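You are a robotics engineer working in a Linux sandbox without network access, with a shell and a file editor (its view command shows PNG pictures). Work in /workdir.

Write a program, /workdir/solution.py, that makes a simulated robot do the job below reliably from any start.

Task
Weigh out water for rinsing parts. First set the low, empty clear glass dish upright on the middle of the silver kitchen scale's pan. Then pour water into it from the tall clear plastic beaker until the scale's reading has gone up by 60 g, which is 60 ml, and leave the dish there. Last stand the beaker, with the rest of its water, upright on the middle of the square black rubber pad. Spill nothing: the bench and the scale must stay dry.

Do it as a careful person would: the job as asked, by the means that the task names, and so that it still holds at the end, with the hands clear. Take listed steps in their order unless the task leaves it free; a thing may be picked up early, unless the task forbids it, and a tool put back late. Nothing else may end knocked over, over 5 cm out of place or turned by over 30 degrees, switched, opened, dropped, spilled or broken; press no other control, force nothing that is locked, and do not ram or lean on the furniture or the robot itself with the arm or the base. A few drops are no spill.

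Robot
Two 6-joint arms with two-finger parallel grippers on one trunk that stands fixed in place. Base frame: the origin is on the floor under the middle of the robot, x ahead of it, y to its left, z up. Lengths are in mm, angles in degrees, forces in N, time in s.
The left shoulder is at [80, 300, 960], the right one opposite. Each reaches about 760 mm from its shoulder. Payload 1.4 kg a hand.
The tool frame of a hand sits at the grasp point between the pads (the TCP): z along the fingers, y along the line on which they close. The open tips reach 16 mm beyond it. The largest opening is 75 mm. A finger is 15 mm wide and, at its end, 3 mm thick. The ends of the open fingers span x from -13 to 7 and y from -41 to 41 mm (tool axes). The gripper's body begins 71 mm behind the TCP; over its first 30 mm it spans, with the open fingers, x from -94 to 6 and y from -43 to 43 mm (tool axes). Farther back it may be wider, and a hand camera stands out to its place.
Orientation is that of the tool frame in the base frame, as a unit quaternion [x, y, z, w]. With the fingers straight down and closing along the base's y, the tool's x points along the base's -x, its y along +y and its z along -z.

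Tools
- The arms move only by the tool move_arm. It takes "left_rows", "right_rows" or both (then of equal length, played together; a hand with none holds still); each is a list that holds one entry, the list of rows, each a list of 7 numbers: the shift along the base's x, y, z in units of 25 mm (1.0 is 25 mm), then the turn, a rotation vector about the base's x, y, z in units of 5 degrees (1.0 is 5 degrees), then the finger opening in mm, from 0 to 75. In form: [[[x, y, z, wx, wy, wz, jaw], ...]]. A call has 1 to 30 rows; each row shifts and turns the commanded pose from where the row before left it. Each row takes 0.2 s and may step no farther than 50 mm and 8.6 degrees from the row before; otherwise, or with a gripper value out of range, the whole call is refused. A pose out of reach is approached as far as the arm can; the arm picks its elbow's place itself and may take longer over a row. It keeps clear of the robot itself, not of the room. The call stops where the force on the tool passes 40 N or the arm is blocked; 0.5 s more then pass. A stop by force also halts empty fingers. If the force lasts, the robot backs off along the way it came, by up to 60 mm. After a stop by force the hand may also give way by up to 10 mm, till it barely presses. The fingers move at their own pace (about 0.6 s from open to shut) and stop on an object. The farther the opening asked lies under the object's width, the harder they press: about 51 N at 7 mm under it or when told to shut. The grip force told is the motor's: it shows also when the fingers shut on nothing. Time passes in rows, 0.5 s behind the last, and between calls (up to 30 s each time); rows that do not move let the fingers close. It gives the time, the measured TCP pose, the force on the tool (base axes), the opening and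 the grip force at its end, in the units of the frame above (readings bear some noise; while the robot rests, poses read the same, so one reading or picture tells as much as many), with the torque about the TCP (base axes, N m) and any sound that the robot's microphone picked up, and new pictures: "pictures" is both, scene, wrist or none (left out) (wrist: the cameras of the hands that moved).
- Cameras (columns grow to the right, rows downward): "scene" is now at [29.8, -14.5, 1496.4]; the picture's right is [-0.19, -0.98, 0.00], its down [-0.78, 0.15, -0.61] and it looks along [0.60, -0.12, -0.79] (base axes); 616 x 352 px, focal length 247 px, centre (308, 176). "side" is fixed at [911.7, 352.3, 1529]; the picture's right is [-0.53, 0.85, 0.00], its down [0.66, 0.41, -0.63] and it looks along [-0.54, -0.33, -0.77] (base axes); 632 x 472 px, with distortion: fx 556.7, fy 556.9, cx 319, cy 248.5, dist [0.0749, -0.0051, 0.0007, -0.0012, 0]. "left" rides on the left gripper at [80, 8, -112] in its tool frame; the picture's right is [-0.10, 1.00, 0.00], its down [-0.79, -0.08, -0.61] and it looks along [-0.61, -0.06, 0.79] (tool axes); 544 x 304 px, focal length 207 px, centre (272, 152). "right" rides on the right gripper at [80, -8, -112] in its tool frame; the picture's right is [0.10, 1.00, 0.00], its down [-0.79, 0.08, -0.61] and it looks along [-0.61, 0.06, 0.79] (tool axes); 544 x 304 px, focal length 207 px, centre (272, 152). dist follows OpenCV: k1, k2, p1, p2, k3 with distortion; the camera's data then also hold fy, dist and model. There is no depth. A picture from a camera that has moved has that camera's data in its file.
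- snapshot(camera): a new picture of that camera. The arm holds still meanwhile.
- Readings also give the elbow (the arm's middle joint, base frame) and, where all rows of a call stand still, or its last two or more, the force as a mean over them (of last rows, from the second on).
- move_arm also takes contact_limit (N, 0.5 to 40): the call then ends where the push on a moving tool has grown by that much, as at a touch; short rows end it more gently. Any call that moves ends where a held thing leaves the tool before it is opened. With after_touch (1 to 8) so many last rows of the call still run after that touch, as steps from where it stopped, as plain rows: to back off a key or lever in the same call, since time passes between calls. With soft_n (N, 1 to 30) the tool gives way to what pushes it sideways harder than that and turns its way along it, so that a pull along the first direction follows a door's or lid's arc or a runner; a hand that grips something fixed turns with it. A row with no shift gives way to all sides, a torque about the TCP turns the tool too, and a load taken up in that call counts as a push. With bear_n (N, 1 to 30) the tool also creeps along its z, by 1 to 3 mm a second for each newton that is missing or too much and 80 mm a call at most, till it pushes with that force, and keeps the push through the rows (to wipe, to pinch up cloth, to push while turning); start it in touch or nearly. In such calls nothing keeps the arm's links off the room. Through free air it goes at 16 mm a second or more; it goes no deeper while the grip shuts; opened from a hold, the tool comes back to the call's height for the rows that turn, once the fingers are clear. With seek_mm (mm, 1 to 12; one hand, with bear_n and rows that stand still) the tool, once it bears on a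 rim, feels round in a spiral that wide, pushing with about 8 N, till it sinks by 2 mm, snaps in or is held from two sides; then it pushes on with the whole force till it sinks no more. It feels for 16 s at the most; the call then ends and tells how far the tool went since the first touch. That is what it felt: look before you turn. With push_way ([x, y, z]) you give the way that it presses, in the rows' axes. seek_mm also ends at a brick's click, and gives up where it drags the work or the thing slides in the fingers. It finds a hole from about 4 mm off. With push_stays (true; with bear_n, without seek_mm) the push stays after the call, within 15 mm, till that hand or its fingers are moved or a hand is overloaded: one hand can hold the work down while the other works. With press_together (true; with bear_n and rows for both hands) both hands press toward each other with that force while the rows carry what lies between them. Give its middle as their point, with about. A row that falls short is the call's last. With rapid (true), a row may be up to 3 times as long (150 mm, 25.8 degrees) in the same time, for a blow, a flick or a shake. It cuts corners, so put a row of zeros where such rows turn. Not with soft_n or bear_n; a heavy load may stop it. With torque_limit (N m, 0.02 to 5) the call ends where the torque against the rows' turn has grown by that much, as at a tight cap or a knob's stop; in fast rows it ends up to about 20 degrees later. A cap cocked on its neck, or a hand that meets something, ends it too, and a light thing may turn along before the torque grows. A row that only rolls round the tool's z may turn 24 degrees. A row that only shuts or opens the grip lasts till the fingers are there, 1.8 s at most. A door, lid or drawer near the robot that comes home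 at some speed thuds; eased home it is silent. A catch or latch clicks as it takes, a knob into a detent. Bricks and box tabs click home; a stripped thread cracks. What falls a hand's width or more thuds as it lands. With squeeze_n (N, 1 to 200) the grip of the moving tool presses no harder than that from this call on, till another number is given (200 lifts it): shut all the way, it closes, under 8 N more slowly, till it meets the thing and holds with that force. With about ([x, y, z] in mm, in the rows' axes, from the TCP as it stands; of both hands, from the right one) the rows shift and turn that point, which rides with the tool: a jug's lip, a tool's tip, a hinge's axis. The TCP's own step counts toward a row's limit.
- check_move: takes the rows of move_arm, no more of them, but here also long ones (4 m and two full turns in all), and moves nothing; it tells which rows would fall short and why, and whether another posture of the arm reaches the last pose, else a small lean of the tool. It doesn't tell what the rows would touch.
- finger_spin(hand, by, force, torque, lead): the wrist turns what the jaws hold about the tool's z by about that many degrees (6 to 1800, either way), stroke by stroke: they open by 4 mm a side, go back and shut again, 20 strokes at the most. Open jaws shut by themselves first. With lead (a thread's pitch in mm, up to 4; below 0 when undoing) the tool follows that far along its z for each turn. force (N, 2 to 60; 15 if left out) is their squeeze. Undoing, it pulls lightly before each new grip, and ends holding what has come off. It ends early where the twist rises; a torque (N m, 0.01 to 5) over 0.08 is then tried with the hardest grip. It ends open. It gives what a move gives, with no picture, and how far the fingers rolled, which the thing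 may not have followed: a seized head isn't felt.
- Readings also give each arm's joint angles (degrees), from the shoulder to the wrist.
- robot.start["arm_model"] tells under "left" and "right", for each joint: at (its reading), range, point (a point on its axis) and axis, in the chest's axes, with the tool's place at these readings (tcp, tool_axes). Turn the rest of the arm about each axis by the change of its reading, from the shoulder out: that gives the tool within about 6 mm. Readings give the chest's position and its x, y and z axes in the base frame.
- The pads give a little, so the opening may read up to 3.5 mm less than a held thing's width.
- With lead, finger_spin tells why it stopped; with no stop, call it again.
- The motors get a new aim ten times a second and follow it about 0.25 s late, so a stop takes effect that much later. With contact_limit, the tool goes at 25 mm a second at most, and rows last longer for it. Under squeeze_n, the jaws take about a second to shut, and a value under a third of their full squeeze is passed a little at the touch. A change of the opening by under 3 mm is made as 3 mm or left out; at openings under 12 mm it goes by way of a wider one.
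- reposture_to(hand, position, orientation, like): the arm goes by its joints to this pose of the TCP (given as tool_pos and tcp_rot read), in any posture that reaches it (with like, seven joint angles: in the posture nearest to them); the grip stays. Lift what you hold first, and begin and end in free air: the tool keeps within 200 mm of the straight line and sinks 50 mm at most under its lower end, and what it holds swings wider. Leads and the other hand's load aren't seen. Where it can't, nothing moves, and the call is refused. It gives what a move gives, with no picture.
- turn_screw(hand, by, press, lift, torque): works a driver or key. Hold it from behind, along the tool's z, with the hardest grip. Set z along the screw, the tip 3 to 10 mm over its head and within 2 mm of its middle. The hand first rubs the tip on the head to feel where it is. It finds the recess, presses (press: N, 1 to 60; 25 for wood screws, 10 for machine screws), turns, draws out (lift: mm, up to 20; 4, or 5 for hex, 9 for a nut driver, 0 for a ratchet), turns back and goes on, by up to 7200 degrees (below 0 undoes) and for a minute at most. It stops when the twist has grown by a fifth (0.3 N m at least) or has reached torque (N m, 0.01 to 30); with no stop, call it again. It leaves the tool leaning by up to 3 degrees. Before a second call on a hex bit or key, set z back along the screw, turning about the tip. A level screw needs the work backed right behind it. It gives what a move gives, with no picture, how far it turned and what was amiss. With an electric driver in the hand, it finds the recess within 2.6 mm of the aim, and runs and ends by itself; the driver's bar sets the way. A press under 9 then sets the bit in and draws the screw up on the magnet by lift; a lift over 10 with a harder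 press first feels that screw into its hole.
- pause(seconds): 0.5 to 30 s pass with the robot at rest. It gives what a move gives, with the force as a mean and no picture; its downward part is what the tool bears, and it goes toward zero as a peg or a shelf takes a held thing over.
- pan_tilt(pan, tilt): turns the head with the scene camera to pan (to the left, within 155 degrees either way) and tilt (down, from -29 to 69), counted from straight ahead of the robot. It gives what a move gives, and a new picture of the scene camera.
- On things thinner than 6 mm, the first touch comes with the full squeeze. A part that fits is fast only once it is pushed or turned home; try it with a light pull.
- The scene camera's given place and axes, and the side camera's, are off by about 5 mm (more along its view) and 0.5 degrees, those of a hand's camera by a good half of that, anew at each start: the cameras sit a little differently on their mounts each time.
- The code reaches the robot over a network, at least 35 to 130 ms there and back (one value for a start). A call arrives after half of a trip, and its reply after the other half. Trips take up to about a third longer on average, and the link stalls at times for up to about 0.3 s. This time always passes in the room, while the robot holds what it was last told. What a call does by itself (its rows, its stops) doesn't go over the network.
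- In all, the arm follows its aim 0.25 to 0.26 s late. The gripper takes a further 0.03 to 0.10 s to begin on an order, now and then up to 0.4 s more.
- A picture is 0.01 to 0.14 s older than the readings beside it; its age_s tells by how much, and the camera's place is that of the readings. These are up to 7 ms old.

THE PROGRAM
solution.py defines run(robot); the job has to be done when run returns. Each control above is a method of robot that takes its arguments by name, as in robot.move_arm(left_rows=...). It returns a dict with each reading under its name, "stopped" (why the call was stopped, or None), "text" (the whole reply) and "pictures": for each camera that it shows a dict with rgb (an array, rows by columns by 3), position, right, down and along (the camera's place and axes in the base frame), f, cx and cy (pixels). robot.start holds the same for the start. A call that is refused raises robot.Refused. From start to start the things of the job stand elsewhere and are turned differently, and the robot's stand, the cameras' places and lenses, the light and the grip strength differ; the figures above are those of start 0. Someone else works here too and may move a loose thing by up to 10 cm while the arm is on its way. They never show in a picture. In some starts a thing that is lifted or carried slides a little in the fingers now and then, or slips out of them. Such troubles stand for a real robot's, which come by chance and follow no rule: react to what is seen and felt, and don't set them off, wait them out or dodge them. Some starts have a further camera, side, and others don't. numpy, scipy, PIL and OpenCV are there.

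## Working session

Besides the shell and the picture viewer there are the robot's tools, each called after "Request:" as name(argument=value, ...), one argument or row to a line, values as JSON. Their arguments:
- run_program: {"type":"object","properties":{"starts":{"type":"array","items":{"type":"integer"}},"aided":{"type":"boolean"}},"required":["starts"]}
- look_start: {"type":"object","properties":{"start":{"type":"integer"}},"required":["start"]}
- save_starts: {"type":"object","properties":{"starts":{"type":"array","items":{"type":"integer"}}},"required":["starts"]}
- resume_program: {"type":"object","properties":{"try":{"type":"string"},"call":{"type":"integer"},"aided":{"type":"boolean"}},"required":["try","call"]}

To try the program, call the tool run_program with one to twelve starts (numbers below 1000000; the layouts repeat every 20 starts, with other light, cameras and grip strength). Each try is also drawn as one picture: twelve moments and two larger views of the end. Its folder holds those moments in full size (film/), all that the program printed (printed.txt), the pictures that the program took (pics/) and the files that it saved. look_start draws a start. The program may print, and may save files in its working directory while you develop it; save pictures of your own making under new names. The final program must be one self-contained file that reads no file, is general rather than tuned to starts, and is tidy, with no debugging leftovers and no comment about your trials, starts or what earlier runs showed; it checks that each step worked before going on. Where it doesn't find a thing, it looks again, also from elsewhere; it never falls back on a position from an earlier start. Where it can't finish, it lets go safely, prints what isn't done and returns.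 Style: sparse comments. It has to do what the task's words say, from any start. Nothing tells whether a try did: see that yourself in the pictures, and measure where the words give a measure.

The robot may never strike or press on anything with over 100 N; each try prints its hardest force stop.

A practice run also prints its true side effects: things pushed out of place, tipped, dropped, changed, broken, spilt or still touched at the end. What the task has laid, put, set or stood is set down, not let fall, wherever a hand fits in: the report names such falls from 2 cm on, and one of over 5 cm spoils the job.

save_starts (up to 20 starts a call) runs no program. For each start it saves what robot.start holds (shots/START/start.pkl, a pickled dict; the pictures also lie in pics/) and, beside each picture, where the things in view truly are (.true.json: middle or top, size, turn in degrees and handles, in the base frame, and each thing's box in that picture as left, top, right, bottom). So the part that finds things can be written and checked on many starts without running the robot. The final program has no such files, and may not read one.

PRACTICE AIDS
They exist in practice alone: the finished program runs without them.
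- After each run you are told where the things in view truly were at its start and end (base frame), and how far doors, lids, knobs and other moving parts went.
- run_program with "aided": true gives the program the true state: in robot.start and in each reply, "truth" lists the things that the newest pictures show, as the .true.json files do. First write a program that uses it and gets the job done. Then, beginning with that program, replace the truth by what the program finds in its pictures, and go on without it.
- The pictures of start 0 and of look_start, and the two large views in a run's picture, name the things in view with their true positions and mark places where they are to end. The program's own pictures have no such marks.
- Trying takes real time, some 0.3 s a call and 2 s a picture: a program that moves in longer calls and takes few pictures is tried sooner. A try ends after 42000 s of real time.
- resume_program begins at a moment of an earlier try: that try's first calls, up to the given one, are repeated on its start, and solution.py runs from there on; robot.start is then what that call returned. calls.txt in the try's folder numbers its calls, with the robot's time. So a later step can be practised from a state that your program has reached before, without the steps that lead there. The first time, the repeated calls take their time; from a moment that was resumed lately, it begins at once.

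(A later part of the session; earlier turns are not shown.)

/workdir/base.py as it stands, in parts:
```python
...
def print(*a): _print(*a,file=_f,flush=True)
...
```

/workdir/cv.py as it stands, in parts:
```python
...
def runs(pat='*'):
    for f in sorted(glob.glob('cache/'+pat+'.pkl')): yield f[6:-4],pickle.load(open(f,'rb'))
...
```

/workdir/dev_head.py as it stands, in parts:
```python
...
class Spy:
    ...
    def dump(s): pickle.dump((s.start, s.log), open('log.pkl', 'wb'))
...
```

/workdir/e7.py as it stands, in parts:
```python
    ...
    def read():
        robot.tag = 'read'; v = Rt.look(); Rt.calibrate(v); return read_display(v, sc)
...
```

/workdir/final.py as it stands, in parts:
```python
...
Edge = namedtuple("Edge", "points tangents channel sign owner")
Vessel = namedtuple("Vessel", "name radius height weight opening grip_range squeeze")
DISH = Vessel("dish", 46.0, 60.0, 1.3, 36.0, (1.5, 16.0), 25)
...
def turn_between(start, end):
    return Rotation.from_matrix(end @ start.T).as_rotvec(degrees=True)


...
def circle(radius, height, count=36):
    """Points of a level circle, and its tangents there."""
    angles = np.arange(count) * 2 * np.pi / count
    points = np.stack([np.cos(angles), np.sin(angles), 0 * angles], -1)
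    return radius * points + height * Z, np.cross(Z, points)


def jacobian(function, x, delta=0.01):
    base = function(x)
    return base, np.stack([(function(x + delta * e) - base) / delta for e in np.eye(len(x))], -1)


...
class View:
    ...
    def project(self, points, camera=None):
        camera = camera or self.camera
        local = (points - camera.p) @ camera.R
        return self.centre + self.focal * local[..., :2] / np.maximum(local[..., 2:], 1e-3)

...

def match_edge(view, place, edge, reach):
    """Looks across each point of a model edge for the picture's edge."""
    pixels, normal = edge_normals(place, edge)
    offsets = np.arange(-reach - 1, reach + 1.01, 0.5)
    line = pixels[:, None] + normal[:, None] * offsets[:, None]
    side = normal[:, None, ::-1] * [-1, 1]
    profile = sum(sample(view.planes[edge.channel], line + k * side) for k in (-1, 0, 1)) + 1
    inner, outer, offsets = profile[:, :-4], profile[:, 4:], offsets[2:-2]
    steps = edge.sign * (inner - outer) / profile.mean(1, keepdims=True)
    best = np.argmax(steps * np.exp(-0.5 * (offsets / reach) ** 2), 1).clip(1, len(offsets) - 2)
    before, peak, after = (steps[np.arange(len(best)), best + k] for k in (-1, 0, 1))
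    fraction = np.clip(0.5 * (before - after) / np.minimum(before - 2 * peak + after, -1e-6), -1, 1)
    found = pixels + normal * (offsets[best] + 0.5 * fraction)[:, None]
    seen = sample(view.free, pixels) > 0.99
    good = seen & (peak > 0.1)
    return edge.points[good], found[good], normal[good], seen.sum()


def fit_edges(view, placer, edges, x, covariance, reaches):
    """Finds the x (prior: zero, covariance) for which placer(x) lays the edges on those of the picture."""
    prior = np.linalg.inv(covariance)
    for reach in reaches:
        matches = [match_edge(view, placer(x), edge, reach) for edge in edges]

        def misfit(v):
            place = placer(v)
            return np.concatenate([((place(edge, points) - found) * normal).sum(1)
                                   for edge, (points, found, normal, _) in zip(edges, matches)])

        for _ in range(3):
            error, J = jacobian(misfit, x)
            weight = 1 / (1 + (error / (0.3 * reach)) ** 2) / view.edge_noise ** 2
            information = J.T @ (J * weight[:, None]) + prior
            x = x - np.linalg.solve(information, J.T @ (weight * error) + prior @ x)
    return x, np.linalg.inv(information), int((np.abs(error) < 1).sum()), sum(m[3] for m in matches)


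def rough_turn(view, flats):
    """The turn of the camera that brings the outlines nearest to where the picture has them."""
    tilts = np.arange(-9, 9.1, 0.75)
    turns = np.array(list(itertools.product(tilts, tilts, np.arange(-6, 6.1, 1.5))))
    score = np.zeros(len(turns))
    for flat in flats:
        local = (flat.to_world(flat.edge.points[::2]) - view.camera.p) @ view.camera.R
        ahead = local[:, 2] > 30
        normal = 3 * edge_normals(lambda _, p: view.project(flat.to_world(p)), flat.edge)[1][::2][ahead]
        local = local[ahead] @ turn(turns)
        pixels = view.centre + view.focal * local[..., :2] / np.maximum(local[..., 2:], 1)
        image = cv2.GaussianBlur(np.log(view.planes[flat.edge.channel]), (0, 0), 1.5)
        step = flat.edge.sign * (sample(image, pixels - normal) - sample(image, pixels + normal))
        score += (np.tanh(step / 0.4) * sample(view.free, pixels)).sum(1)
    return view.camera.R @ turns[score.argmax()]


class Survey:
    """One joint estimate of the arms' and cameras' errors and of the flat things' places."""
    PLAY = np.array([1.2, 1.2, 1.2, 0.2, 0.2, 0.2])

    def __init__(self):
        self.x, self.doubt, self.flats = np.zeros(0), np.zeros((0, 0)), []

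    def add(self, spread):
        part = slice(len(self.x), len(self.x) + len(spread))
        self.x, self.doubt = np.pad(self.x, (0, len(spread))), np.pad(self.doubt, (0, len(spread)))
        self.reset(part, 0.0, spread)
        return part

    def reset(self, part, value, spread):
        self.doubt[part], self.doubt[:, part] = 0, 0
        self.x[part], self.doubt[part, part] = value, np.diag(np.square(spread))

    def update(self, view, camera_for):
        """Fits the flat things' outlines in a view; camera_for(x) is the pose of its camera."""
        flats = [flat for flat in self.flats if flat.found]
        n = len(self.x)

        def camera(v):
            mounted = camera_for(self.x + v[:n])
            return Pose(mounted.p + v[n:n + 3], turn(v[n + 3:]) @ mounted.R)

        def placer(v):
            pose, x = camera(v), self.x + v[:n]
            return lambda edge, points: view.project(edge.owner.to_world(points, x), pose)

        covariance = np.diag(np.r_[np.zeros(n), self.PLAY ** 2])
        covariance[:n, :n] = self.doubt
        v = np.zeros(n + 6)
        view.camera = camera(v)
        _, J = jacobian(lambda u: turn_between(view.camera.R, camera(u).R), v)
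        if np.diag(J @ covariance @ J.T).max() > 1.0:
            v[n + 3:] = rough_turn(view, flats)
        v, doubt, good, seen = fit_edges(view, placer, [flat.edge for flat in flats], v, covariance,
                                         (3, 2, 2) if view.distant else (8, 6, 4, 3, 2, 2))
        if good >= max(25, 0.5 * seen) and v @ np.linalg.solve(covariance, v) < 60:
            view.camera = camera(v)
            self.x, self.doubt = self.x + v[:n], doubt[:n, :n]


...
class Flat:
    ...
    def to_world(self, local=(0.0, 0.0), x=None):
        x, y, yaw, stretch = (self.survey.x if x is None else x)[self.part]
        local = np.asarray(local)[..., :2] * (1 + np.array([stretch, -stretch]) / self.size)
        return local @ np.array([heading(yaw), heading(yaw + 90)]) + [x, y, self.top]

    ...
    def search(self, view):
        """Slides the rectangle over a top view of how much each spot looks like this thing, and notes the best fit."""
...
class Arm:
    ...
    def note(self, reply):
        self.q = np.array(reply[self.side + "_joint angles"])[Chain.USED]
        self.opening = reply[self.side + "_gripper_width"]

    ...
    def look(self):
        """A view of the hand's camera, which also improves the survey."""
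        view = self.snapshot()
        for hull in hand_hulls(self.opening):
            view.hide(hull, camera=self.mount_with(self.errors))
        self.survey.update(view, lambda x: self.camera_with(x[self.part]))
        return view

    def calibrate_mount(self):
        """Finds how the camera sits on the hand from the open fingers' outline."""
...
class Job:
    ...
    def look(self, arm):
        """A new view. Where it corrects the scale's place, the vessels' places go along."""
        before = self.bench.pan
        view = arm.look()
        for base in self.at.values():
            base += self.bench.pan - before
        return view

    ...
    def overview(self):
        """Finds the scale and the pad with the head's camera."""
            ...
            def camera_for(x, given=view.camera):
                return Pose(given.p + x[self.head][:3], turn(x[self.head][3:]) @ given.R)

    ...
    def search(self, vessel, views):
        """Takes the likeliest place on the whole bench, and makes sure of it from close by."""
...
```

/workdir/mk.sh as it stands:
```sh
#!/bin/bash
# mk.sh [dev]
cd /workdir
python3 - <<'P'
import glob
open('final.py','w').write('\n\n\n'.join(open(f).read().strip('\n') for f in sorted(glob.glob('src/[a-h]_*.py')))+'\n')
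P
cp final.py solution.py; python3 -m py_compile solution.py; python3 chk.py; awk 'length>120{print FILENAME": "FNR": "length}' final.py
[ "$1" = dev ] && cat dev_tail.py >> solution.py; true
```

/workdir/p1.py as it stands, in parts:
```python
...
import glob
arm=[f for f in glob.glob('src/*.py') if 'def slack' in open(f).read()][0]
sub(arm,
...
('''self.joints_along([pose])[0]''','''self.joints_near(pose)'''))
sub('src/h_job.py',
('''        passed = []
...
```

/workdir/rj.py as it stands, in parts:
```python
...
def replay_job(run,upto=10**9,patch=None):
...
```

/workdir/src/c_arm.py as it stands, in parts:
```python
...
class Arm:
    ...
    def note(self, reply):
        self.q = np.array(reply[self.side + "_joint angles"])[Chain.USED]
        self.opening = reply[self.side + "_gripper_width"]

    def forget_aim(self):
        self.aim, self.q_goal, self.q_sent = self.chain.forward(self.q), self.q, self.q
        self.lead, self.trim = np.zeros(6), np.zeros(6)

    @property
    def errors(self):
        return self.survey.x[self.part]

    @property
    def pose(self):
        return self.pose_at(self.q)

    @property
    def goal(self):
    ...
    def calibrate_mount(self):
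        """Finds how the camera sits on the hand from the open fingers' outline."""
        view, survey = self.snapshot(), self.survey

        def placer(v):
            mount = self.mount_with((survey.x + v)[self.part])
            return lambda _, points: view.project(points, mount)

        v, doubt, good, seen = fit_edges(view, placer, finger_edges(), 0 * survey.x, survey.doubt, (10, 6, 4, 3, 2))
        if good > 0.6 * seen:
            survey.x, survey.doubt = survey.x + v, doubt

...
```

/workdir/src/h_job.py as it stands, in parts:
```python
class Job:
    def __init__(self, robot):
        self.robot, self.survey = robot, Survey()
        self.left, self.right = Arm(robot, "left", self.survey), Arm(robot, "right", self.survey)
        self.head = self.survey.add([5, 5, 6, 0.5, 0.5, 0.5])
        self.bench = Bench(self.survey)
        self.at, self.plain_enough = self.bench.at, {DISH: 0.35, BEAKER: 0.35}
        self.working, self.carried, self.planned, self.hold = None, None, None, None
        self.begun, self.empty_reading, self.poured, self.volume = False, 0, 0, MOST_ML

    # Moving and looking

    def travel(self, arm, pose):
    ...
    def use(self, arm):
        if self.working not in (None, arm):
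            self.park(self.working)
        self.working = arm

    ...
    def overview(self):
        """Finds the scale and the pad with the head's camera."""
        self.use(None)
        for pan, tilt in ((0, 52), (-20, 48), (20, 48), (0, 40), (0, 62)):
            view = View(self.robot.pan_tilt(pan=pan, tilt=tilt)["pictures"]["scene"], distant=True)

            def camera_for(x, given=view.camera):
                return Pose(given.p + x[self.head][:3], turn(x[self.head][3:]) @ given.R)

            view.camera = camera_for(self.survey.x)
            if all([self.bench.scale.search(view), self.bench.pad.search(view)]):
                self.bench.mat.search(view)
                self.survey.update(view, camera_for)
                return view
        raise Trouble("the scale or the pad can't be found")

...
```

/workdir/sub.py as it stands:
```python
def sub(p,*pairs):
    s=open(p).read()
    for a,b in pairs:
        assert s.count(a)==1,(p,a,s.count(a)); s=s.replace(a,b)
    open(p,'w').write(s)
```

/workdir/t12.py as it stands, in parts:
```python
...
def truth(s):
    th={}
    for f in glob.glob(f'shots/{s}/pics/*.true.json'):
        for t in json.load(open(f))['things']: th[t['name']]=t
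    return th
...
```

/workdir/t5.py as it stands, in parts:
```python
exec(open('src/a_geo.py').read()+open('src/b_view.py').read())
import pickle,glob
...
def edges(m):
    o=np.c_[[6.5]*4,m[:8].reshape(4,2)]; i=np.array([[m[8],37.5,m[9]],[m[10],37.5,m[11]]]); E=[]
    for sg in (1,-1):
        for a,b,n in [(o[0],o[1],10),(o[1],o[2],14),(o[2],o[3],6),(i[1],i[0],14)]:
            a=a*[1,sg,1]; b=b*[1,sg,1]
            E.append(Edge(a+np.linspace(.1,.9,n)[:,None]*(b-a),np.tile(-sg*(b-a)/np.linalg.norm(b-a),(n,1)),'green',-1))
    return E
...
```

```bash
cd /workdir && cat > e13.py <<'E'
# e13.py run upto [call ...]: survey updates of a run, with overlays of some
import sys,pickle,cv2,numpy as np,rj,io,contextlib
np.set_printoptions(precision=1,suppress=True,linewidth=220)
run,upto=sys.argv[1],int(sys.argv[2]); want=list(map(int,sys.argv[3:])); ims=[]
def patch(ns):
    fe,up=ns['fit_edges'],ns['Survey'].update; last={}
    def fit(view,placer,edges,x,cov,reaches):
        r=fe(view,placer,edges,x,cov,reaches); last.update(good=r[2],seen=r[3],chi=r[0]@np.linalg.solve(cov,r[0]),v=r[0])
        if edges[0].owner is None: print('  mount',r[2],r[3],round(last['chi'],1),r[0][np.abs(r[0])>0.001])
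        return r
    def update(s,view,camera_for):
        x=s.x.copy(); up(s,view,camera_for); j=ns['_job']; n=len(j.robot.log); b=j.bench; cam=j.robot.log[-1][2].get('camera','scene')
        arm={'left':j.left,'right':j.right}.get(cam); sh=[]
        for f in(b.scale,b.pad):
            p,_,_,seen=ns['match_edge'](view,lambda _,p:view.project(f.to_world(p)),f.edge,8); sh.append(f'{len(p)}/{seen}')
        print(n,cam[0],'ok ' if (x!=s.x).any() else 'REJ',f"{last['good']}/{last['seen']} chi {last['chi']:.0f}",sh,s.x[b.scale.part][:3],s.x[b.pad.part][:2],(arm.errors[:9] if arm else s.x[j.head]))
        if n in want:
            im=cv2.resize(view.rgb[...,::-1].astype(np.uint8),None,fx=1.25,fy=1.25)
            for f in s.flats:
                for p in view.project(f.to_world(f.edge.points)): cv2.circle(im,tuple(((p+.5)*1.25).clip(-99,9999).astype(int).tolist()),1,(0,0,255),-1)
            if arm: im=im[::-1,::-1].copy()
            else: im=im[:380,45:725].copy()
            cv2.putText(im,f'{n} {cam}',(5,15),0,0.5,(0,255,255),1); ims.append(im)
    ns['fit_edges']=fit; ns['Survey'].update=update
rj.replay_job(run,upto,patch)
if ims:
    while len(ims)%2: ims.append(ims[0]*0)
    cv2.imwrite('v/a.png',np.vstack([np.hstack(ims[i:i+2]) for i in range(0,len(ims),2)]))
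E
python e13.py runs/026_start223 122 6 8 10 14 19 120 2>&1 | cut -c1-175
```

```text
  mount 84 84 2.0 [ 0.6 -2.8 -0.1  0.2 -0.   0. ]
  mount 79 84 1.1 [-0.4 -0.7  1.5  0.2 -0.1 -0.1]
5 s ok  253/274 chi 3 ['96/96', '76/76'] [625.8 144.9  -0.1] [509.7 -35.8] [ 3.4 -0.4 -5.4 -0.1  0.2  0. ]
7 l ok  186/258 chi 10 ['83/83', '71/73'] [624.2 145.2   1.8] [506.7 -36.5] [-2.1  1.  -0.3  2.1 -0.2  1.4  1.7  0.3  0.8]
9 l ok  107/159 chi 4 ['30/30', '27/27'] [624.9 145.2   1.7] [506.8 -36.9] [-2.3  1.7 -1.4  3.  -0.3  1.2  1.6  0.5  0.8]
12 r ok  128/157 chi 6 ['63/63', '63/63'] [624.9 143.    1.8] [507.5 -39. ] [ 0.7  0.7  0.4  0.1  0.7  2.5 -0.4  1.8  0. ]
14 r ok  129/163 chi 6 ['51/51', '70/70'] [624.5 142.    1.8] [506.7 -39.9] [ 0.9  0.4  0.8  0.2  0.9  2.5 -0.1  2.4  0.2]
16 r ok  57/96 chi 3 ['84/91', '5/5'] [624.3 141.6   2.1] [507.5 -40.9] [ 0.5  0.6  0.6  0.1  0.8  1.7 -0.7  3.9  0. ]
19 l ok  67/115 chi 1 ['31/31', '9/18'] [624.1 141.9   2.1] [507.3 -40.8] [-2.   1.6 -1.1  2.6  0.   1.7  1.6 -1.8  0.8]
22 l ok  41/41 chi 1 ['41/41', '0/0'] [623.8 142.3   2.2] [507.1 -40.5] [-2.   1.7 -1.6  3.1  0.   1.7  1.8 -1.8  0.3]
26 l ok  32/32 chi 4 ['32/32', '0/0'] [624.9 141.4   2.2] [508.  -41.2] [-1.9  2.4 -2.5  3.3 -0.   1.7  1.3 -1.5  1.1]
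31 l ok  35/38 chi 5 ['37/38', '0/0'] [624.4 142.1   2.3] [507.5 -40.8] [-2.   2.1 -2.2  3.3 -0.1  1.7  1.7 -1.7  1. ]
33 l ok  36/37 chi 1 ['36/37', '0/0'] [624.2 142.4   2.3] [507.3 -40.6] [-2.   2.  -2.1  3.3 -0.1  1.7  1.8 -1.8  1. ]
Looking again, since the left arm stopped: stopped in row 5 (left hand): the held thing left the tool; the commanded pose is now the measured one.
38 s ok  272/274 chi 1 ['96/96', '76/76'] [619.5 140.5  -0.2] [504.8 -38.9] [ 3.3 -3.1 -6.7 -0.2  0.4  0.1]
40 l ok  186/252 chi 7 ['82/82', '66/68'] [623.6 143.1   1.7] [505.3 -39.2] [-2.   1.9 -1.9  3.2 -0.1  1.7  2.  -1.8  0.8]
42 l ok  102/155 chi 5 ['28/28', '25/25'] [623.4 142.1   1.7] [504.9 -40.4] [-2.1  1.9 -2.1  3.5 -0.2  1.6  2.1 -1.7  0.3]
45 r ok  127/156 chi 3 ['65/65', '64/64'] [624.1 142.4   1.8] [505.4 -40.2] [ 0.5  0.6  0.5  0.2  0.8  1.8 -1.5  4.3 -0.7]
47 r ok  141/167 chi 4 ['53/53', '71/71'] [624.4 141.7   1.8] [505.8 -40.9] [ 0.5  0.5  0.6  0.3  0.8  1.7 -1.4  4.9 -0.5]
49 r ok  64/98 chi 2 ['87/89', '9/9'] [624.7 141.9   1.9] [505.7 -40.9] [ 0.5  0.4  0.6  0.3  0.7  1.6 -1.5  5.2 -0.5]
52 l ok  69/122 chi 4 ['23/23', '9/13'] [624.7 141.8   1.9] [505.8 -41. ] [-2.1  1.9 -1.8  3.1 -0.2  1.6  2.  -2.3  1.2]
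55 l REJ 20/20 chi 2 ['23/23', '0/0'] [624.7 141.8   1.9] [505.8 -41. ] [-2.1  1.9 -1.8  3.1 -0.2  1.6  2.  -2.3  1.2]
57 l REJ 6/6 chi 0 ['5/5', '0/0'] [624.7 141.8   1.9] [505.8 -41. ] [-2.1  1.9 -1.8  3.1 -0.2  1.6  2.  -2.3  1.2]
59 l REJ 12/22 chi 0 ['19/22', '0/0'] [624.7 141.8   1.9] [505.8 -41. ] [-2.1  1.9 -1.8  3.1 -0.2  1.6  2.  -2.3  1.2]
61 l REJ 13/22 chi 1 ['18/21', '0/0'] [624.7 141.8   1.9] [505.8 -41. ] [-2.1  1.9 -1.8  3.1 -0.2  1.6  2.  -2.3  1.2]
64 l REJ 3/13 chi 3 ['3/12', '0/0'] [624.7 141.8   1.9] [505.8 -41. ] [-2.1  1.9 -1.8  3.1 -0.2  1.6  2.  -2.3  1.2]
67 l ok  35/35 chi 1 ['35/35', '0/0'] [624.6 142.    1.9] [505.8 -40.9] [-2.1  1.8 -1.7  3.1 -0.2  1.6  2.1 -2.4  1.3]
69 l REJ 21/50 chi 5 ['30/49', '0/0'] [624.6 142.    1.9] [505.8 -40.9] [-2.1  1.8 -1.7  3.1 -0.2  1.6  2.1 -2.4  1.3]
75 l ok  31/54 chi 0 ['53/54', '0/0'] [624.5 142.1   2. ] [505.7 -40.9] [-2.1  1.9 -1.8  3.2 -0.2  1.6  2.2 -2.4  1.3]
82 l REJ 51/133 chi 28 ['63/63', '35/35'] [624.5 142.1   2. ] [505.7 -40.9] [-2.1  1.9 -1.8  3.2 -0.2  1.6  2.2 -2.4  1.3]
84 l REJ 52/105 chi 7 ['0/0', '20/20'] [624.5 142.1   2. ] [505.7 -40.9] [-2.1  1.9 -1.8  3.2 -0.2  1.6  2.2 -2.4  1.3]
87 l ok  83/137 chi 13 ['0/0', '35/35'] [623.6 142.6   2. ] [505.  -40.4] [-2.1  1.5 -0.9  2.8 -0.2  1.5  2.9 -2.7  1.5]
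90 l ok  89/137 chi 11 ['0/0', '35/35'] [623.2 143.    2. ] [504.6 -40.1] [-2.2  1.4 -0.7  2.9 -0.2  1.5  3.2 -2.9  1.3]
92 l REJ 61/124 chi 7 ['0/0', '18/20'] [623.2 143.    2. ] [504.6 -40.1] [-2.2  1.4 -0.7  2.9 -0.2  1.5  3.2 -2.9  1.3]
94 l ok  62/124 chi 10 ['0/0', '22/22'] [622.9 143.1   2. ] [504.4 -40.2] [-2.2  1.4 -0.5  2.7 -0.3  1.5  3.5 -2.8  2.3]
97 l REJ 46/102 chi 13 ['0/0', '0/0'] [622.9 143.1   2. ] [504.4 -40.2] [-2.2  1.4 -0.5  2.7 -0.3  1.5  3.5 -2.8  2.3]
99 l ok  69/134 chi 5 ['0/0', '31/32'] [622.7 143.3   2. ] [504.2 -40. ] [-2.2  1.3 -0.5  2.8 -0.3  1.4  3.7 -3.   1.6]
101 l ok  129/203 chi 16 ['45/45', '53/57'] [621.9 143.6   2. ] [503.7 -39.4] [-2.2  0.9  0.4  2.4 -0.3  1.4  4.1 -3.5  2.5]
103 l ok  134/240 chi 6 ['85/93', '76/76'] [621.5 143.9   2. ] [503.6 -39.2] [-2.2  0.9  0.5  2.4 -0.4  1.4  4.2 -3.6  2.7]
106 l ok  107/177 chi 4 ['73/96', '50/50'] [621.4 143.7   2. ] [503.6 -39.3] [-2.2  1.1  0.4  2.3 -0.4  1.5  4.2 -3.3  4. ]
108 l REJ 64/174 chi 10 ['71/94', '36/39'] [621.4 143.7   2. ] [503.6 -39.3] [-2.2  1.1  0.4  2.3 -0.4  1.5  4.2 -3.3  4. ]
110 l ok  106/152 chi 42 ['52/60', '21/32'] [620.8 144.2   2. ] [503.2 -38.9] [-2.2  1.   0.8  2.3 -0.4  1.5  4.6 -3.6  5.6]
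114 l ok  165/212 chi 26 ['57/70', '38/40'] [621.1 144.2   2. ] [503.4 -38.8] [-2.3  1.1  0.7  2.5 -0.5  1.4  4.6 -4.   6.7]
121 r REJ 13/33 chi 10 ['25/34', '0/0'] [621.1 144.2   2. ] [503.4 -38.8] [ 0.7  0.3  0.8  0.4  0.7  1.7 -2.   5.2 -0.5]
ended Stop()
```

View /workdir/v/a.png

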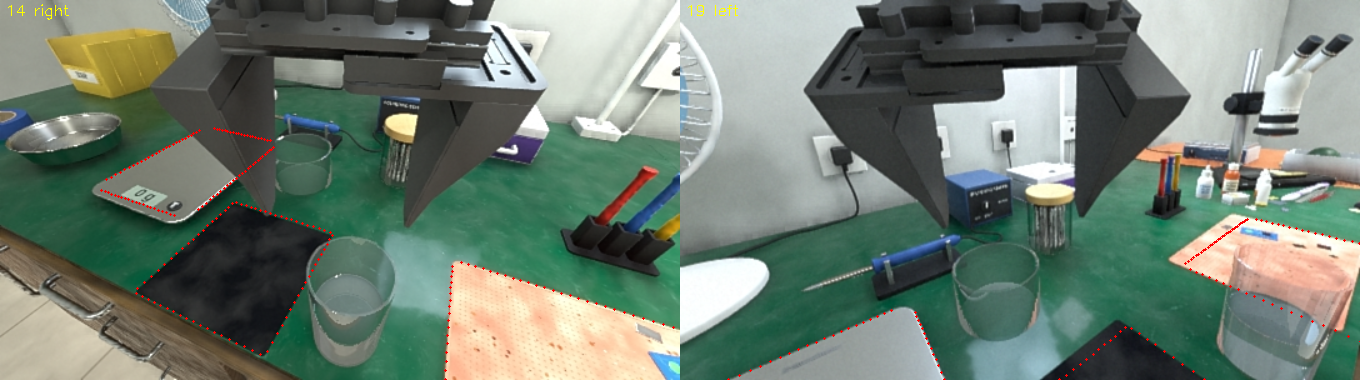

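```bash
cd /workdir && python e13.py runs/026_start223 13 5 7 9 12 >/dev/null 2>&1; for r in 026_start215 026_start220 026_start228 026_start236; do echo $r; python e13.py runs/$r 20 2>&1 | cut -c1-150 | grep -v ended; done
```

```text
026_start215
  mount 84 84 1.2 [ 1.9 -1.   0.3  0.2 -0.  -0. ]
  mount 78 84 1.1 [-1.1 -0.8  2.1 -0.1  0. ]
5 s ok  274/274 chi 1 ['96/96', '76/76'] [610.7 124.5  -0.2] [497.4 -53.2] [ 2.4 -0.6 -3.9  0.1  0.1 -0. ]
7 l ok  244/249 chi 4 ['75/75', '72/72'] [613.3 125.4   0.2] [501.4 -54.3] [ 1.  -0.7  0.8 -0.4 -0.7 -0.8 -1.2  0.3 -0.6]
9 l ok  173/173 chi 5 ['36/36', '35/35'] [615.  126.3  -0.1] [502.3 -53. ] [ 0.6 -0.7  1.3 -0.7 -0.9 -1.6 -1.4 -0.3 -0.4]
12 r ok  154/174 chi 10 ['57/57', '72/72'] [613.6 126.1   0.2] [502.3 -53.6] [-1.4  0.7  0.6  2.1 -0.9  3.7  0.2  0.8  0.4]
14 r ok  158/160 chi 3 ['65/65', '60/60'] [612.9 125.5   0.1] [501.4 -53.8] [-1.2  0.7  0.2  2.6 -1.   4.   0.8  0.7  0.2]
16 r ok  97/97 chi 2 ['89/89', '8/8'] [612.5 125.8   0. ] [500.8 -53.5] [-1.2  0.7  0.5  2.5 -1.1  3.9  1.1  0.4  0.8]
19 l ok  113/119 chi 3 ['30/30', '21/21'] [615.2 124.2  -0.2] [503.  -54.8] [ 0.5  0.1 -0.1 -0.2 -1.  -1.8 -3.   0.  -0.7]
026_start220
  mount 84 84 7.4 [-2.8 -4.3  4.2  0.1 -0.1  0.1]
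  mount 74 84 0.5 [-0.4  0.8  1.3  0.  -0.1 -0. ]
5 s ok  267/274 chi 1 ['96/96', '76/76'] [614.6  79.1  -0.2] [501.5 -99.4] [ 1.1 -0.5 -1.1  0.   0.1 -0.1]
7 l ok  242/242 chi 9 ['70/70', '70/70'] [619.   81.9  -0.4] [506.9 -98. ] [ 0.7 -0.3  0.2 -0.1  2.1  1.3 -1.2 -0.7 -0.3]
9 l ok  158/161 chi 1 ['28/28', '31/31'] [619.6  81.8  -0.5] [507.3 -97.8] [ 0.5 -0.5  0.6 -0.5  2.   1.2 -1.4 -0.8 -0.2]
12 r ok  150/155 chi 3 ['74/74', '52/52'] [622.2  82.7  -0.6] [510.2 -96.5] [ 0.2 -1.3  0.6 -2.4 -1.  -0.3 -1.6 -0.5 -1.2]
14 r ok  180/182 chi 6 ['62/62', '73/73'] [623.2  82.9  -0.3] [512.2 -96.6] [ 0.6 -2.5  2.5 -3.9 -0.5 -0.2 -2.9 -0.  -1.2]
16 r ok  107/107 chi 11 ['87/87', '20/20'] [623.5  82.8   0. ] [513.9 -97.5] [ 0.  -1.4  1.4 -3.6 -0.8 -1.1 -3.9  1.3 -0.8]
18 r ok  106/107 chi 3 ['86/86', '21/21'] [624.1  83.1   0.1] [514.9 -97.4] [-0.  -1.   0.9 -3.5 -0.8 -1.2 -4.5  1.5 -0.6]
026_start228
  mount 84 84 1.5 [ 1.4  1.6 -2.1 -0.  -0.1 -0. ]
  mount 77 84 0.8 [-0.9 -1.8 -0.3  0.1 -0.1  0. ]
5 s ok  257/274 chi 2 ['96/96', '76/76'] [629.1 124.8   0.1] [517.8 -54.9] [ 2.5 -0.6 -4.3  0.   0.2 -0. ]
7 l ok  236/243 chi 3 ['73/73', '68/68'] [625.7 128.3   0.3] [515.7 -52.4] [ 0.4  0.5 -1.2  0.1  0.4 -0.1  1.3 -1.1  0.8]
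9 l ok  162/170 chi 6 ['35/35', '33/33'] [626.1 129.8   0. ] [515.1 -50.6] [-0.1  0.2 -0.5 -0.   0.2 -0.8  1.6 -1.9  1.2]
12 r ok  153/154 chi 1 ['65/65', '60/60'] [625.5 129.4   0. ] [515.  -50.7] [-0.2  0.1 -0.2 -0.1  0.   0.3  0.3  0.1  0.2]
14 r ok  167/171 chi 2 ['54/54', '68/68'] [624.6 128.7   0. ] [514.3 -51.3] [-0.3 -0.1  0.3 -0.2 -0.2  0.2  0.8  0.4  0.7]
16 r ok  87/87 chi 2 ['79/79', '8/8'] [624.2 128.3   0. ] [514.2 -51.8] [-0.6  0.3 -0.1  0.1 -0.5 -0.2  0.9  0.9  1.2]
18 r ok  102/102 chi 1 ['88/88', '14/14'] [624.2 128.3   0. ] [514.3 -51.9] [-0.6  0.5 -0.3  0.1 -0.5 -0.4  0.9  1.   1.5]
026_start236
  mount 83 84 4.0 [-1.5  2.1  4.2 -0.1 -0.1 -0. ]
  mount 80 84 4.0 [ 1.  -1.5 -4.6  0.1 -0.1  0. ]
5 s ok  257/274 chi 1 ['96/96', '76/76'] [612.2 128.6  -0.1] [498.4 -62. ] [ 1.6 -0.4 -3.1  0.   0.2  0.1]
7 l ok  242/249 chi 10 ['78/78', '69/69'] [618.9 130.2  -0.5] [504.5 -61.4] [-0.5 -0.7  0.7 -0.3 -1.1  3.3 -1.5 -0.4 -0.5]
9 l ok  162/168 chi 2 ['32/32', '34/34'] [618.7 128.9  -0.3] [504.9 -62.8] [-0.2 -0.5  0.7 -0.5 -1.   3.7 -1.7  0.2 -0.4]
12 r ok  180/183 chi 5 ['58/58', '76/76'] [616.8 127.7  -0.2] [503.8 -64.2] [-0.5  0.5 -0.1  3.1  1.1  2.2  0.8  1.1  1. ]
14 r ok  170/173 chi 2 ['57/57', '71/71'] [616.3 126.9  -0.3] [503.3 -64.7] [-0.4  0.7 -0.4  3.5  1.2  2.3  1.3  1.4  1. ]
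16 r ok  109/109 chi 8 ['80/80', '29/29'] [617.2 127.2  -0.4] [503.6 -63.9] [-0.2  1.5 -1.4  4.1  1.2  2.5  1.1  0.7  1.6]
18 r ok  109/109 chi 2 ['78/78', '31/31'] [617.  126.8  -0.5] [503.4 -64.1] [-0.1  1.6 -1.5  4.2  1.2  2.4  1.3  0.7  1.8]
```

View /workdir/v/a.png

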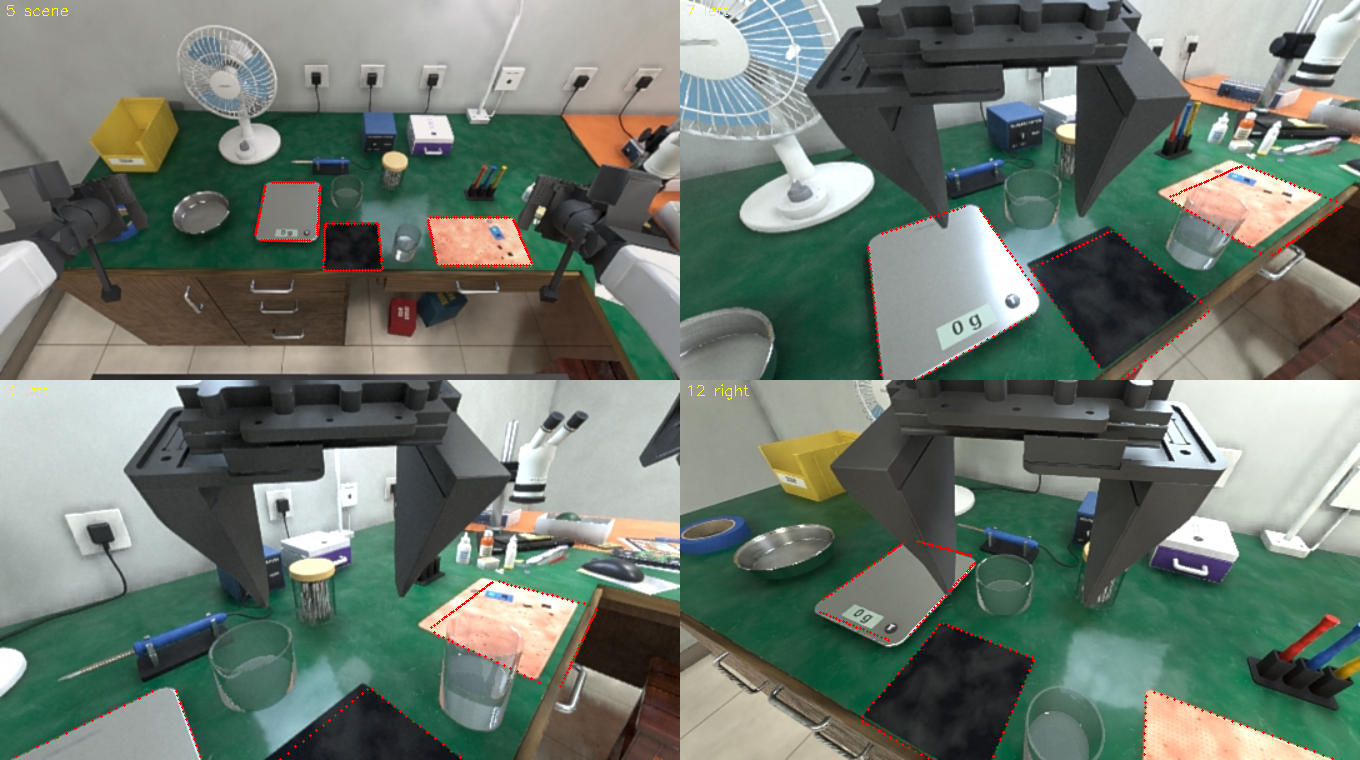

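```bash
cd /workdir && cat > mkfirst.py <<'E'
import glob,pickle
out=[]
for run in sorted(glob.glob('runs/02[01356]_*')):
    st,log=pickle.load(open(run+'/log.pkl','rb')); n=[i for i,l in enumerate(log) if l[0].startswith('take')][0]
    st=dict(st); st['pictures']={k:v for k,v in st['pictures'].items() if k in('left','right')}
    out.append((run[5:],st,log[:n]))
pickle.dump(out,open('cache/first.pkl','wb')); print(len(out))
E
python mkfirst.py && cat > e14.py <<'E'
# e14.py file seed amount part: share of the outline that fits in the first views, with added errors
import sys,pickle,time,numpy as np,cv2
cv2.setNumThreads(1)
ns={}; exec(open(sys.argv[1]).read(),ns); seed,amt=int(sys.argv[2]),float(sys.argv[3]); bad=0; t0=time.time(); lows=[]
for k,(name,st,log) in enumerate(pickle.load(open('cache/first.pkl','rb'))):
    rng=np.random.default_rng(seed*1000+k); dq={s:amt*rng.normal(size=6)*[1.2,2,2.5,3,2,1.5]*0.6 for s in('left','right')}; dh=amt*rng.normal(size=3)*5
    class R:
        start=st; r=None
        def snapshot(s,**kw): return s.r
        def pan_tilt(s,**kw):
            p=dict(s.r['pictures']['scene']); p['position']=np.array(p['position'])+dh; return {'pictures':{'scene':p}}
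    rb=R(); job=ns['Job'](rb); res=[]; scene=False
    for t,n,kw,r in log:
        rb.r=r
        if n=='move_arm':
            for a in(job.left,job.right): a.note(r); a.q=a.q+dq[a.side]
        elif n=='pan_tilt':
            if not scene: job.overview(); scene=True
        elif not scene: getattr(job,kw['camera']).calibrate_mount()
        elif len(res)<3:
            view=getattr(job,kw['camera']).look(); g=s=0
            for f in job.survey.flats:
                if f.found:
                    p,found,nor,seen=ns['match_edge'](view,lambda _,p:view.project(f.to_world(p)),f.edge,2); s+=seen
                    g+=(np.abs(((view.project(f.to_world(p))-found)*nor).sum(1))<1).sum()
            res.append(g/s)
    lows.append(min(res))
    if min(res)<0.85: bad+=1; print(name,np.round(res,2),end='; ',flush=True)
print('\n',sys.argv[1:],'bad',bad,'of',k+1,'lowest ok',np.round(sorted(l for l in lows if l>=.85)[:4],2),f'{(time.time()-t0)/(k+1):.1f}s each')
E
export OMP_NUM_THREADS=1 OPENBLAS_NUM_THREADS=1; cp final.py v/f_old.py; (python e14.py v/f_old.py 0 0 > v/o1.txt 2>&1 & python e14.py v/f_old.py 1 1 > v/o2.txt 2>&1; wait); cat v/o1.txt v/o2.txt
```

```text
44
021_start121 [0.85 0.84 0.83]; 021_start139 [0.81 0.88 0.89]; 023_start133 [0.83 0.97 0.96]; 026_start223 [0.73 0.67 0.82]; 026_start224 [0.83 0.86 0.82]; 026_start229 [0.88 0.85 0.99]; 
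 ['v/f_old.py', '0', '0'] bad 6 of 44 lowest ok [0.86 0.86 0.89 0.89] 1.1s each
021_start121 [0.87 0.86 0.82]; 021_start139 [0.79 0.89 0.92]; 026_start229 [0.88 0.85 1.  ]; 
 ['v/f_old.py', '1', '1'] bad 3 of 44 lowest ok [0.85 0.86 0.86 0.88] 1.1s each
```

```bash
cd /workdir && i=0; for r in 021_start121 021_start139 023_start133 026_start224; do python e13.py runs/$r 13 7 2>&1 | grep '^[0-9]' | cut -c1-90; cp v/a.png v/b$i.png; i=$((i+1)); done; python -c "
import cv2,numpy as np
I=[cv2.imread(f'v/b{i}.png')[100:,:680] for i in range(4)]
cv2.imwrite('v/a.png',np.vstack([np.hstack(I[:2]),np.hstack(I[2:])]))"
```

```text
5 s ok  260/274 chi 2 ['96/96', '76/76'] [567.3 124.9  -0.4] [454.8 -53.1] [ 1.9  0.1 -3. 
7 l ok  203/239 chi 7 ['71/71', '67/68'] [568.2 125.2  -0.7] [448.9 -51.7] [-0.   0.7  0.2
9 l ok  133/158 chi 3 ['28/28', '28/28'] [568.4 125.8  -0.7] [449.3 -51.3] [-0.3  0.5  0.9
12 r ok  129/156 chi 2 ['67/67', '60/61'] [569.6 126.2  -0.6] [451.3 -50.6] [-0.3 -0.2  1.
5 s ok  274/274 chi 2 ['96/96', '76/76'] [574.2 118.6  -0.4] [460.2 -59. ] [ 3.  -0.4 -4.2
7 l ok  173/218 chi 7 ['66/66', '68/69'] [571.2 118.2  -0.7] [455.6 -58.7] [ 0.3  1.2  0.1
9 l ok  141/161 chi 7 ['29/29', '30/30'] [572.2 120.3  -0.8] [456.4 -56.7] [-0.3  1.1  0.4
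12 r ok  150/171 chi 5 ['60/60', '70/70'] [570.3 120.9  -0.6] [455.3 -56.1] [-1.4  1.   0.
5 s ok  263/274 chi 2 ['96/96', '76/76'] [619.6  75.6  -0.4] [ 503.4 -101.8] [ 2.   0.5 -2
7 l ok  201/245 chi 5 ['73/73', '71/71'] [617.8  75.4  -0.9] [ 498.3 -101. ] [-0.3  0.8  0
9 l ok  166/171 chi 7 ['34/34', '35/35'] [617.6  75.   -0.9] [ 500.1 -101.8] [-0.2  0.6  1
12 r ok  151/161 chi 3 ['62/62', '61/61'] [617.9  75.   -0.9] [ 501.1 -101.3] [ 0.6 -0.   
5 s ok  265/274 chi 1 ['96/96', '76/76'] [555.2  75.9  -0.4] [ 443.  -100.6] [ 0.3 -0.1 -1
7 l ok  194/234 chi 12 ['68/68', '68/69'] [563.8  78.1  -1.1] [443.1 -99.5] [ 0.9 -0.4 -0.
9 l ok  140/162 chi 3 ['28/28', '32/32'] [565.8  77.   -1.1] [ 444.3 -100.7] [ 1.  -0.4  0
12 r ok  130/159 chi 7 ['71/71', '60/61'] [567.7  77.3  -1.3] [446.9 -99.6] [ 1.2 -1.6  1.
```

View /workdir/v/a.png

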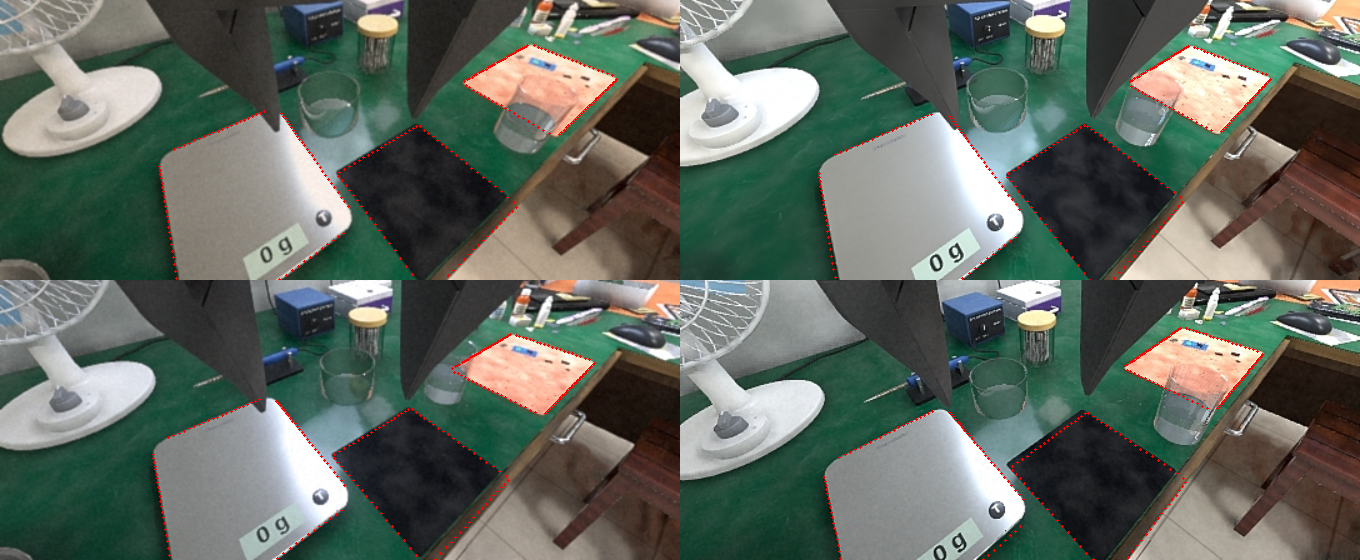

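```bash
cd /workdir && grep -l "class Survey" src/*.py && cat > p2.py <<'E'
from sub import sub
import glob
f=[f for f in glob.glob('src/*.py') if 'class Survey' in open(f).read()][0]
sub(f,
('''        v = np.zeros(n + 6)
        view.camera = camera(v)
        _, J = jacobian(lambda u: turn_between(view.camera.R, camera(u).R), v)
        if np.diag(J @ covariance @ J.T).max() > 1.0:
            v[n + 3:] = rough_turn(view, flats)
        v, doubt, good, seen = fit_edges(view, placer, [flat.edge for flat in flats], v, covariance,
                                         (3, 2, 2) if view.distant else (8, 6, 4, 3, 2, 2))
''','''        view.camera = camera(np.zeros(n + 6))
        _, J = jacobian(lambda v: turn_between(view.camera.R, camera(v).R), np.zeros(n + 6))
        fits = []
        # An outline may snap to a stronger edge beside it, so each in turn is left out of the first, wide search.
        for left_out in (None, *flats):
            v, leaders = np.zeros(n + 6), [flat for flat in flats if flat is not left_out]
            if np.diag(J @ covariance @ J.T).max() > 1.0:
                v[n + 3:] = rough_turn(view, leaders)
            if not view.distant:
                v = fit_edges(view, placer, [flat.edge for flat in leaders], v, covariance, (8, 6, 4)).x
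            fits.append(fit_edges(view, placer, [flat.edge for flat in flats], v, covariance, (3, 2, 2)))
            if fits[-1].good >= 0.93 * fits[-1].seen:
                break
        v, doubt, good, seen = max(fits, key=lambda fit: fit.good)
'''),
('''    return x, np.linalg.inv(information), int((np.abs(error) < 1).sum()), sum(m[3] for m in matches)''',
 '''    return Fit(x, np.linalg.inv(information), int((np.abs(error) < 1).sum()), sum(m[3] for m in matches))'''))
sub('src/a_geo.py',('''Vessel = namedtuple(''','''Fit = namedtuple("Fit", "x doubt good seen")
Vessel = namedtuple('''))
E
python p2.py && ./mk.sh dev && export OMP_NUM_THREADS=1 OPENBLAS_NUM_THREADS=1 && (python e14.py final.py 0 0 > v/o1.txt 2>&1 & python e14.py final.py 1 1 > v/o2.txt 2>&1; wait; python e14.py final.py 2 1.5 > v/o3.txt 2>&1 & python e14.py v/f_old.py 2 1.5 > v/o4.txt 2>&1; wait); cat v/o[1-4].txt
```

```text
src/b_view.py
undefined set() attrs set()
unused [] []

 ['final.py', '0', '0'] bad 0 of 44 lowest ok [0.9  0.9  0.9  0.91] 1.4s each

 ['final.py', '1', '1'] bad 0 of 44 lowest ok [0.88 0.89 0.89 0.91] 1.4s each
021_start132 [0.78 0.95 0.97]; 021_start139 [0.98 1.   0.07]; 023_start133 [0.78 0.97 0.94]; 023_start139 [0.73 0.69 0.77]; 023_start140 [0.8  0.97 0.93]; 023_start143 [0.73 0.72 0.82]; 026_start215 [0.98 1.   0.14]; 
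 ['final.py', '2', '1.5'] bad 7 of 44 lowest ok [0.86 0.89 0.89 0.92] 1.7s each
020_start122 [0.84 0.84 0.99]; 021_start121 [0.85 0.85 0.83]; 021_start132 [0.52 0.55 0.83]; 021_start139 [0.98 1.   0.07]; 023_start133 [0.55 0.09 0.93]; 023_start139 [0.73 0.54 0.78]; 023_start140 [0.7  0.75 0.62]; 023_start143 [0.73 0.73 0.69]; 023_start144 [0.76 0.8  0.92]; 026_start208 [0.89 0.94 0.84]; 026_start215 [0.98 1.   0.14]; 026_start223 [0.56 0.23 0.8 ]; 026_start229 [0.88 0.85 1.  ]; 026_start236 [0.86 0.86 0.83]; 
 ['v/f_old.py', '2', '1.5'] bad 14 of 44 lowest ok [0.85 0.86 0.86 0.89] 1.1s each
```

```bash
cd /workdir && cat > p3.py <<'E'
from sub import sub
sub('src/b_view.py',
('''        fits = []
        # An outline may snap to a stronger edge beside it, so each in turn is left out of the first, wide search.
        for left_out in (None, *flats):
            v, leaders = np.zeros(n + 6), [flat for flat in flats if flat is not left_out]
            if np.diag(J @ covariance @ J.T).max() > 1.0:
                v[n + 3:] = rough_turn(view, leaders)
''','''        unsure, fits = np.diag(J @ covariance @ J.T).max() > 1.0, []
        shifts = [np.zeros(3), *(np.vstack([np.eye(3), -np.eye(3)]) * 14 if unsure else [])]
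        # An outline may snap to a stronger edge beside it, so each in turn is left out of the first, wide search.
        for shift, left_out in itertools.product(shifts, (None, *flats)):
            v, leaders = np.r_[np.zeros(n), shift, np.zeros(3)], [flat for flat in flats if flat is not left_out]
            if unsure:
                v[n + 3:] = rough_turn(view, camera(v), leaders)
'''),
('''        view.camera = camera(np.zeros(n + 6))''','''        view.camera = camera_for(self.x)'''),
('''def rough_turn(view, flats):''','''def rough_turn(view, camera, flats):'''),
('''(flat.to_world(flat.edge.points[::2]) - view.camera.p) @ view.camera.R''','''(flat.to_world(flat.edge.points[::2]) - camera.p) @ camera.R'''),
('''    return view.camera.R @ turns[score.argmax()]''','''    return camera.R @ turns[score.argmax()]'''))
E
cp final.py v/f_mid.py; python p3.py && ./mk.sh dev && export OMP_NUM_THREADS=1 OPENBLAS_NUM_THREADS=1 && (python e14.py final.py 0 0 > v/o1.txt 2>&1 & python e14.py final.py 2 1.5 > v/o2.txt 2>&1; wait; python e14.py final.py 3 1 > v/o3.txt 2>&1 & python e14.py v/f_mid.py 3 1 > v/o4.txt 2>&1; wait); cat v/o[1-4].txt
```

```text
undefined set() attrs set()
unused [] []

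 ['final.py', '0', '0'] bad 0 of 44 lowest ok [0.9  0.9  0.9  0.91] 1.8s each
021_start132 [0.8  0.95 0.98]; 021_start139 [0.98 1.   0.07]; 026_start215 [0.98 1.   0.63]; 
 ['final.py', '2', '1.5'] bad 3 of 44 lowest ok [0.86 0.89 0.91 0.91] 3.0s each
021_start120 [1.   1.   0.84]; 
 ['final.py', '3', '1'] bad 1 of 44 lowest ok [0.88 0.91 0.91 0.91] 2.2s each
021_start120 [1.   1.   0.84]; 
 ['v/f_mid.py', '3', '1'] bad 1 of 44 lowest ok [0.88 0.91 0.91 0.91] 1.4s each
```

```bash
cd /workdir && cat > p4.py <<'E'
from sub import sub
sub('src/b_view.py',
('''    tilts = np.arange(-9, 9.1, 0.75)
    turns = np.array(list(itertools.product(tilts, tilts, np.arange(-6, 6.1, 1.5))))''',
'''    tilts = np.arange(-10.5, 11, 0.75)
    turns = np.array(list(itertools.product(tilts, tilts, np.arange(-9, 10, 1.5))))'''))
sub('src/c_arm.py',
('''    @property
    def errors(self):''','''    def forget_joint_errors(self):
        self.survey.reset(slice(self.part.start, self.part.start + 9), 0.0, self.ERROR_SPREAD[:9])

    @property
    def errors(self):'''))
sub('src/h_job.py',
('''class Job:
''','''class Job:
    # Shift and turn of the head's camera on its mount.
    HEAD_SPREAD = [5, 5, 6, 0.5, 0.5, 0.5]

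'''),
('''self.survey.add([5, 5, 6, 0.5, 0.5, 0.5])''','''self.survey.add(self.HEAD_SPREAD)'''),
('''        """Finds the scale and the pad with the head's camera."""
        self.use(None)
''','''        """Begins the survey afresh, and finds the scale and the pad with the head's camera."""
        self.use(None)
        self.survey.reset(self.head, 0.0, self.HEAD_SPREAD)
        for arm in (self.left, self.right):
            arm.forget_joint_errors()
'''),
('''            view.camera = camera_for(self.survey.x)
''',''))
E
python p4.py && ./mk.sh dev && cat > e15.py <<'E'
# e15.py file runs...: the survey of a file fed with whole logged runs
import sys,pickle,time,numpy as np,cv2
cv2.setNumThreads(1); np.set_printoptions(precision=1,suppress=True)
ns={}; exec(open(sys.argv[1]).read(),ns); E=[]
for run in sys.argv[2:]:
    st,log=pickle.load(open(run+'/log.pkl','rb')); t0=time.time()
    class R:
        start=st; r=None
        def snapshot(s,**kw): return s.r
        def pan_tilt(s,**kw): return s.r
    rb=R(); job=ns['Job'](rb); res=[]; scene=False; truth={}; rej=0; low=[]; b=job.bench; errs=[]
    for i,(t,n,kw,r) in enumerate(log):
        rb.r=r; truth.update({x['name']:x for x in r.get('truth',[])})
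        if n=='move_arm':
            for a in(job.left,job.right): a.note(r)
        elif n=='pan_tilt':
            try: job.overview()
            except ns['Trouble']: pass
            scene=True
        elif n!='snapshot': pass
        elif not scene: getattr(job,kw['camera']).calibrate_mount()
        else:
            x=job.survey.x.copy(); view=getattr(job,kw['camera']).look(); g=s=0; rej+=(x==job.survey.x).all()
            for f in job.survey.flats:
                if f.found:
                    p,found,nor,seen=ns['match_edge'](view,lambda _,p:view.project(f.to_world(p)),f.edge,2); s+=seen
                    g+=(np.abs(((view.project(f.to_world(p))-found)*nor).sum(1))<1).sum()
            if s>=25: res.append(g/s)
            if s>=25 and g/s<0.5: low.append(i+1)
    e=(b.pad.to_world()-b.pan)[:2]-(np.array(truth['black rubber pad']['centre'])-truth['kitchen scale pan']['top'])[:2]; E.append(np.linalg.norm(e))
    print(run[5:],f'fit {np.mean(res):.2f} rej {rej} low {len(low)} rel',e,f'yaw {b.scale.yaw:.1f} {time.time()-t0:.0f}s',flush=True)
print('mean',np.mean(E).round(2),'max',np.max(E).round(1))
E
export OMP_NUM_THREADS=1 OPENBLAS_NUM_THREADS=1; R="runs/026_* runs/023_start133 runs/023_start139 runs/023_start144 runs/023_start145 runs/021_start121 runs/021_start139 runs/021_start137"; (python e15.py v/f_old.py $R > v/o1.txt 2>&1 & python e15.py final.py $R > v/o2.txt 2>&1; wait); paste v/o1.txt <(cut -d' ' -f2- v/o2.txt)
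```

```text
undefined set() attrs set()
unused [] []
Still running in the background as job /tmp/bash_jobs.1000/e80a19a6b880 (pid 11759).
```

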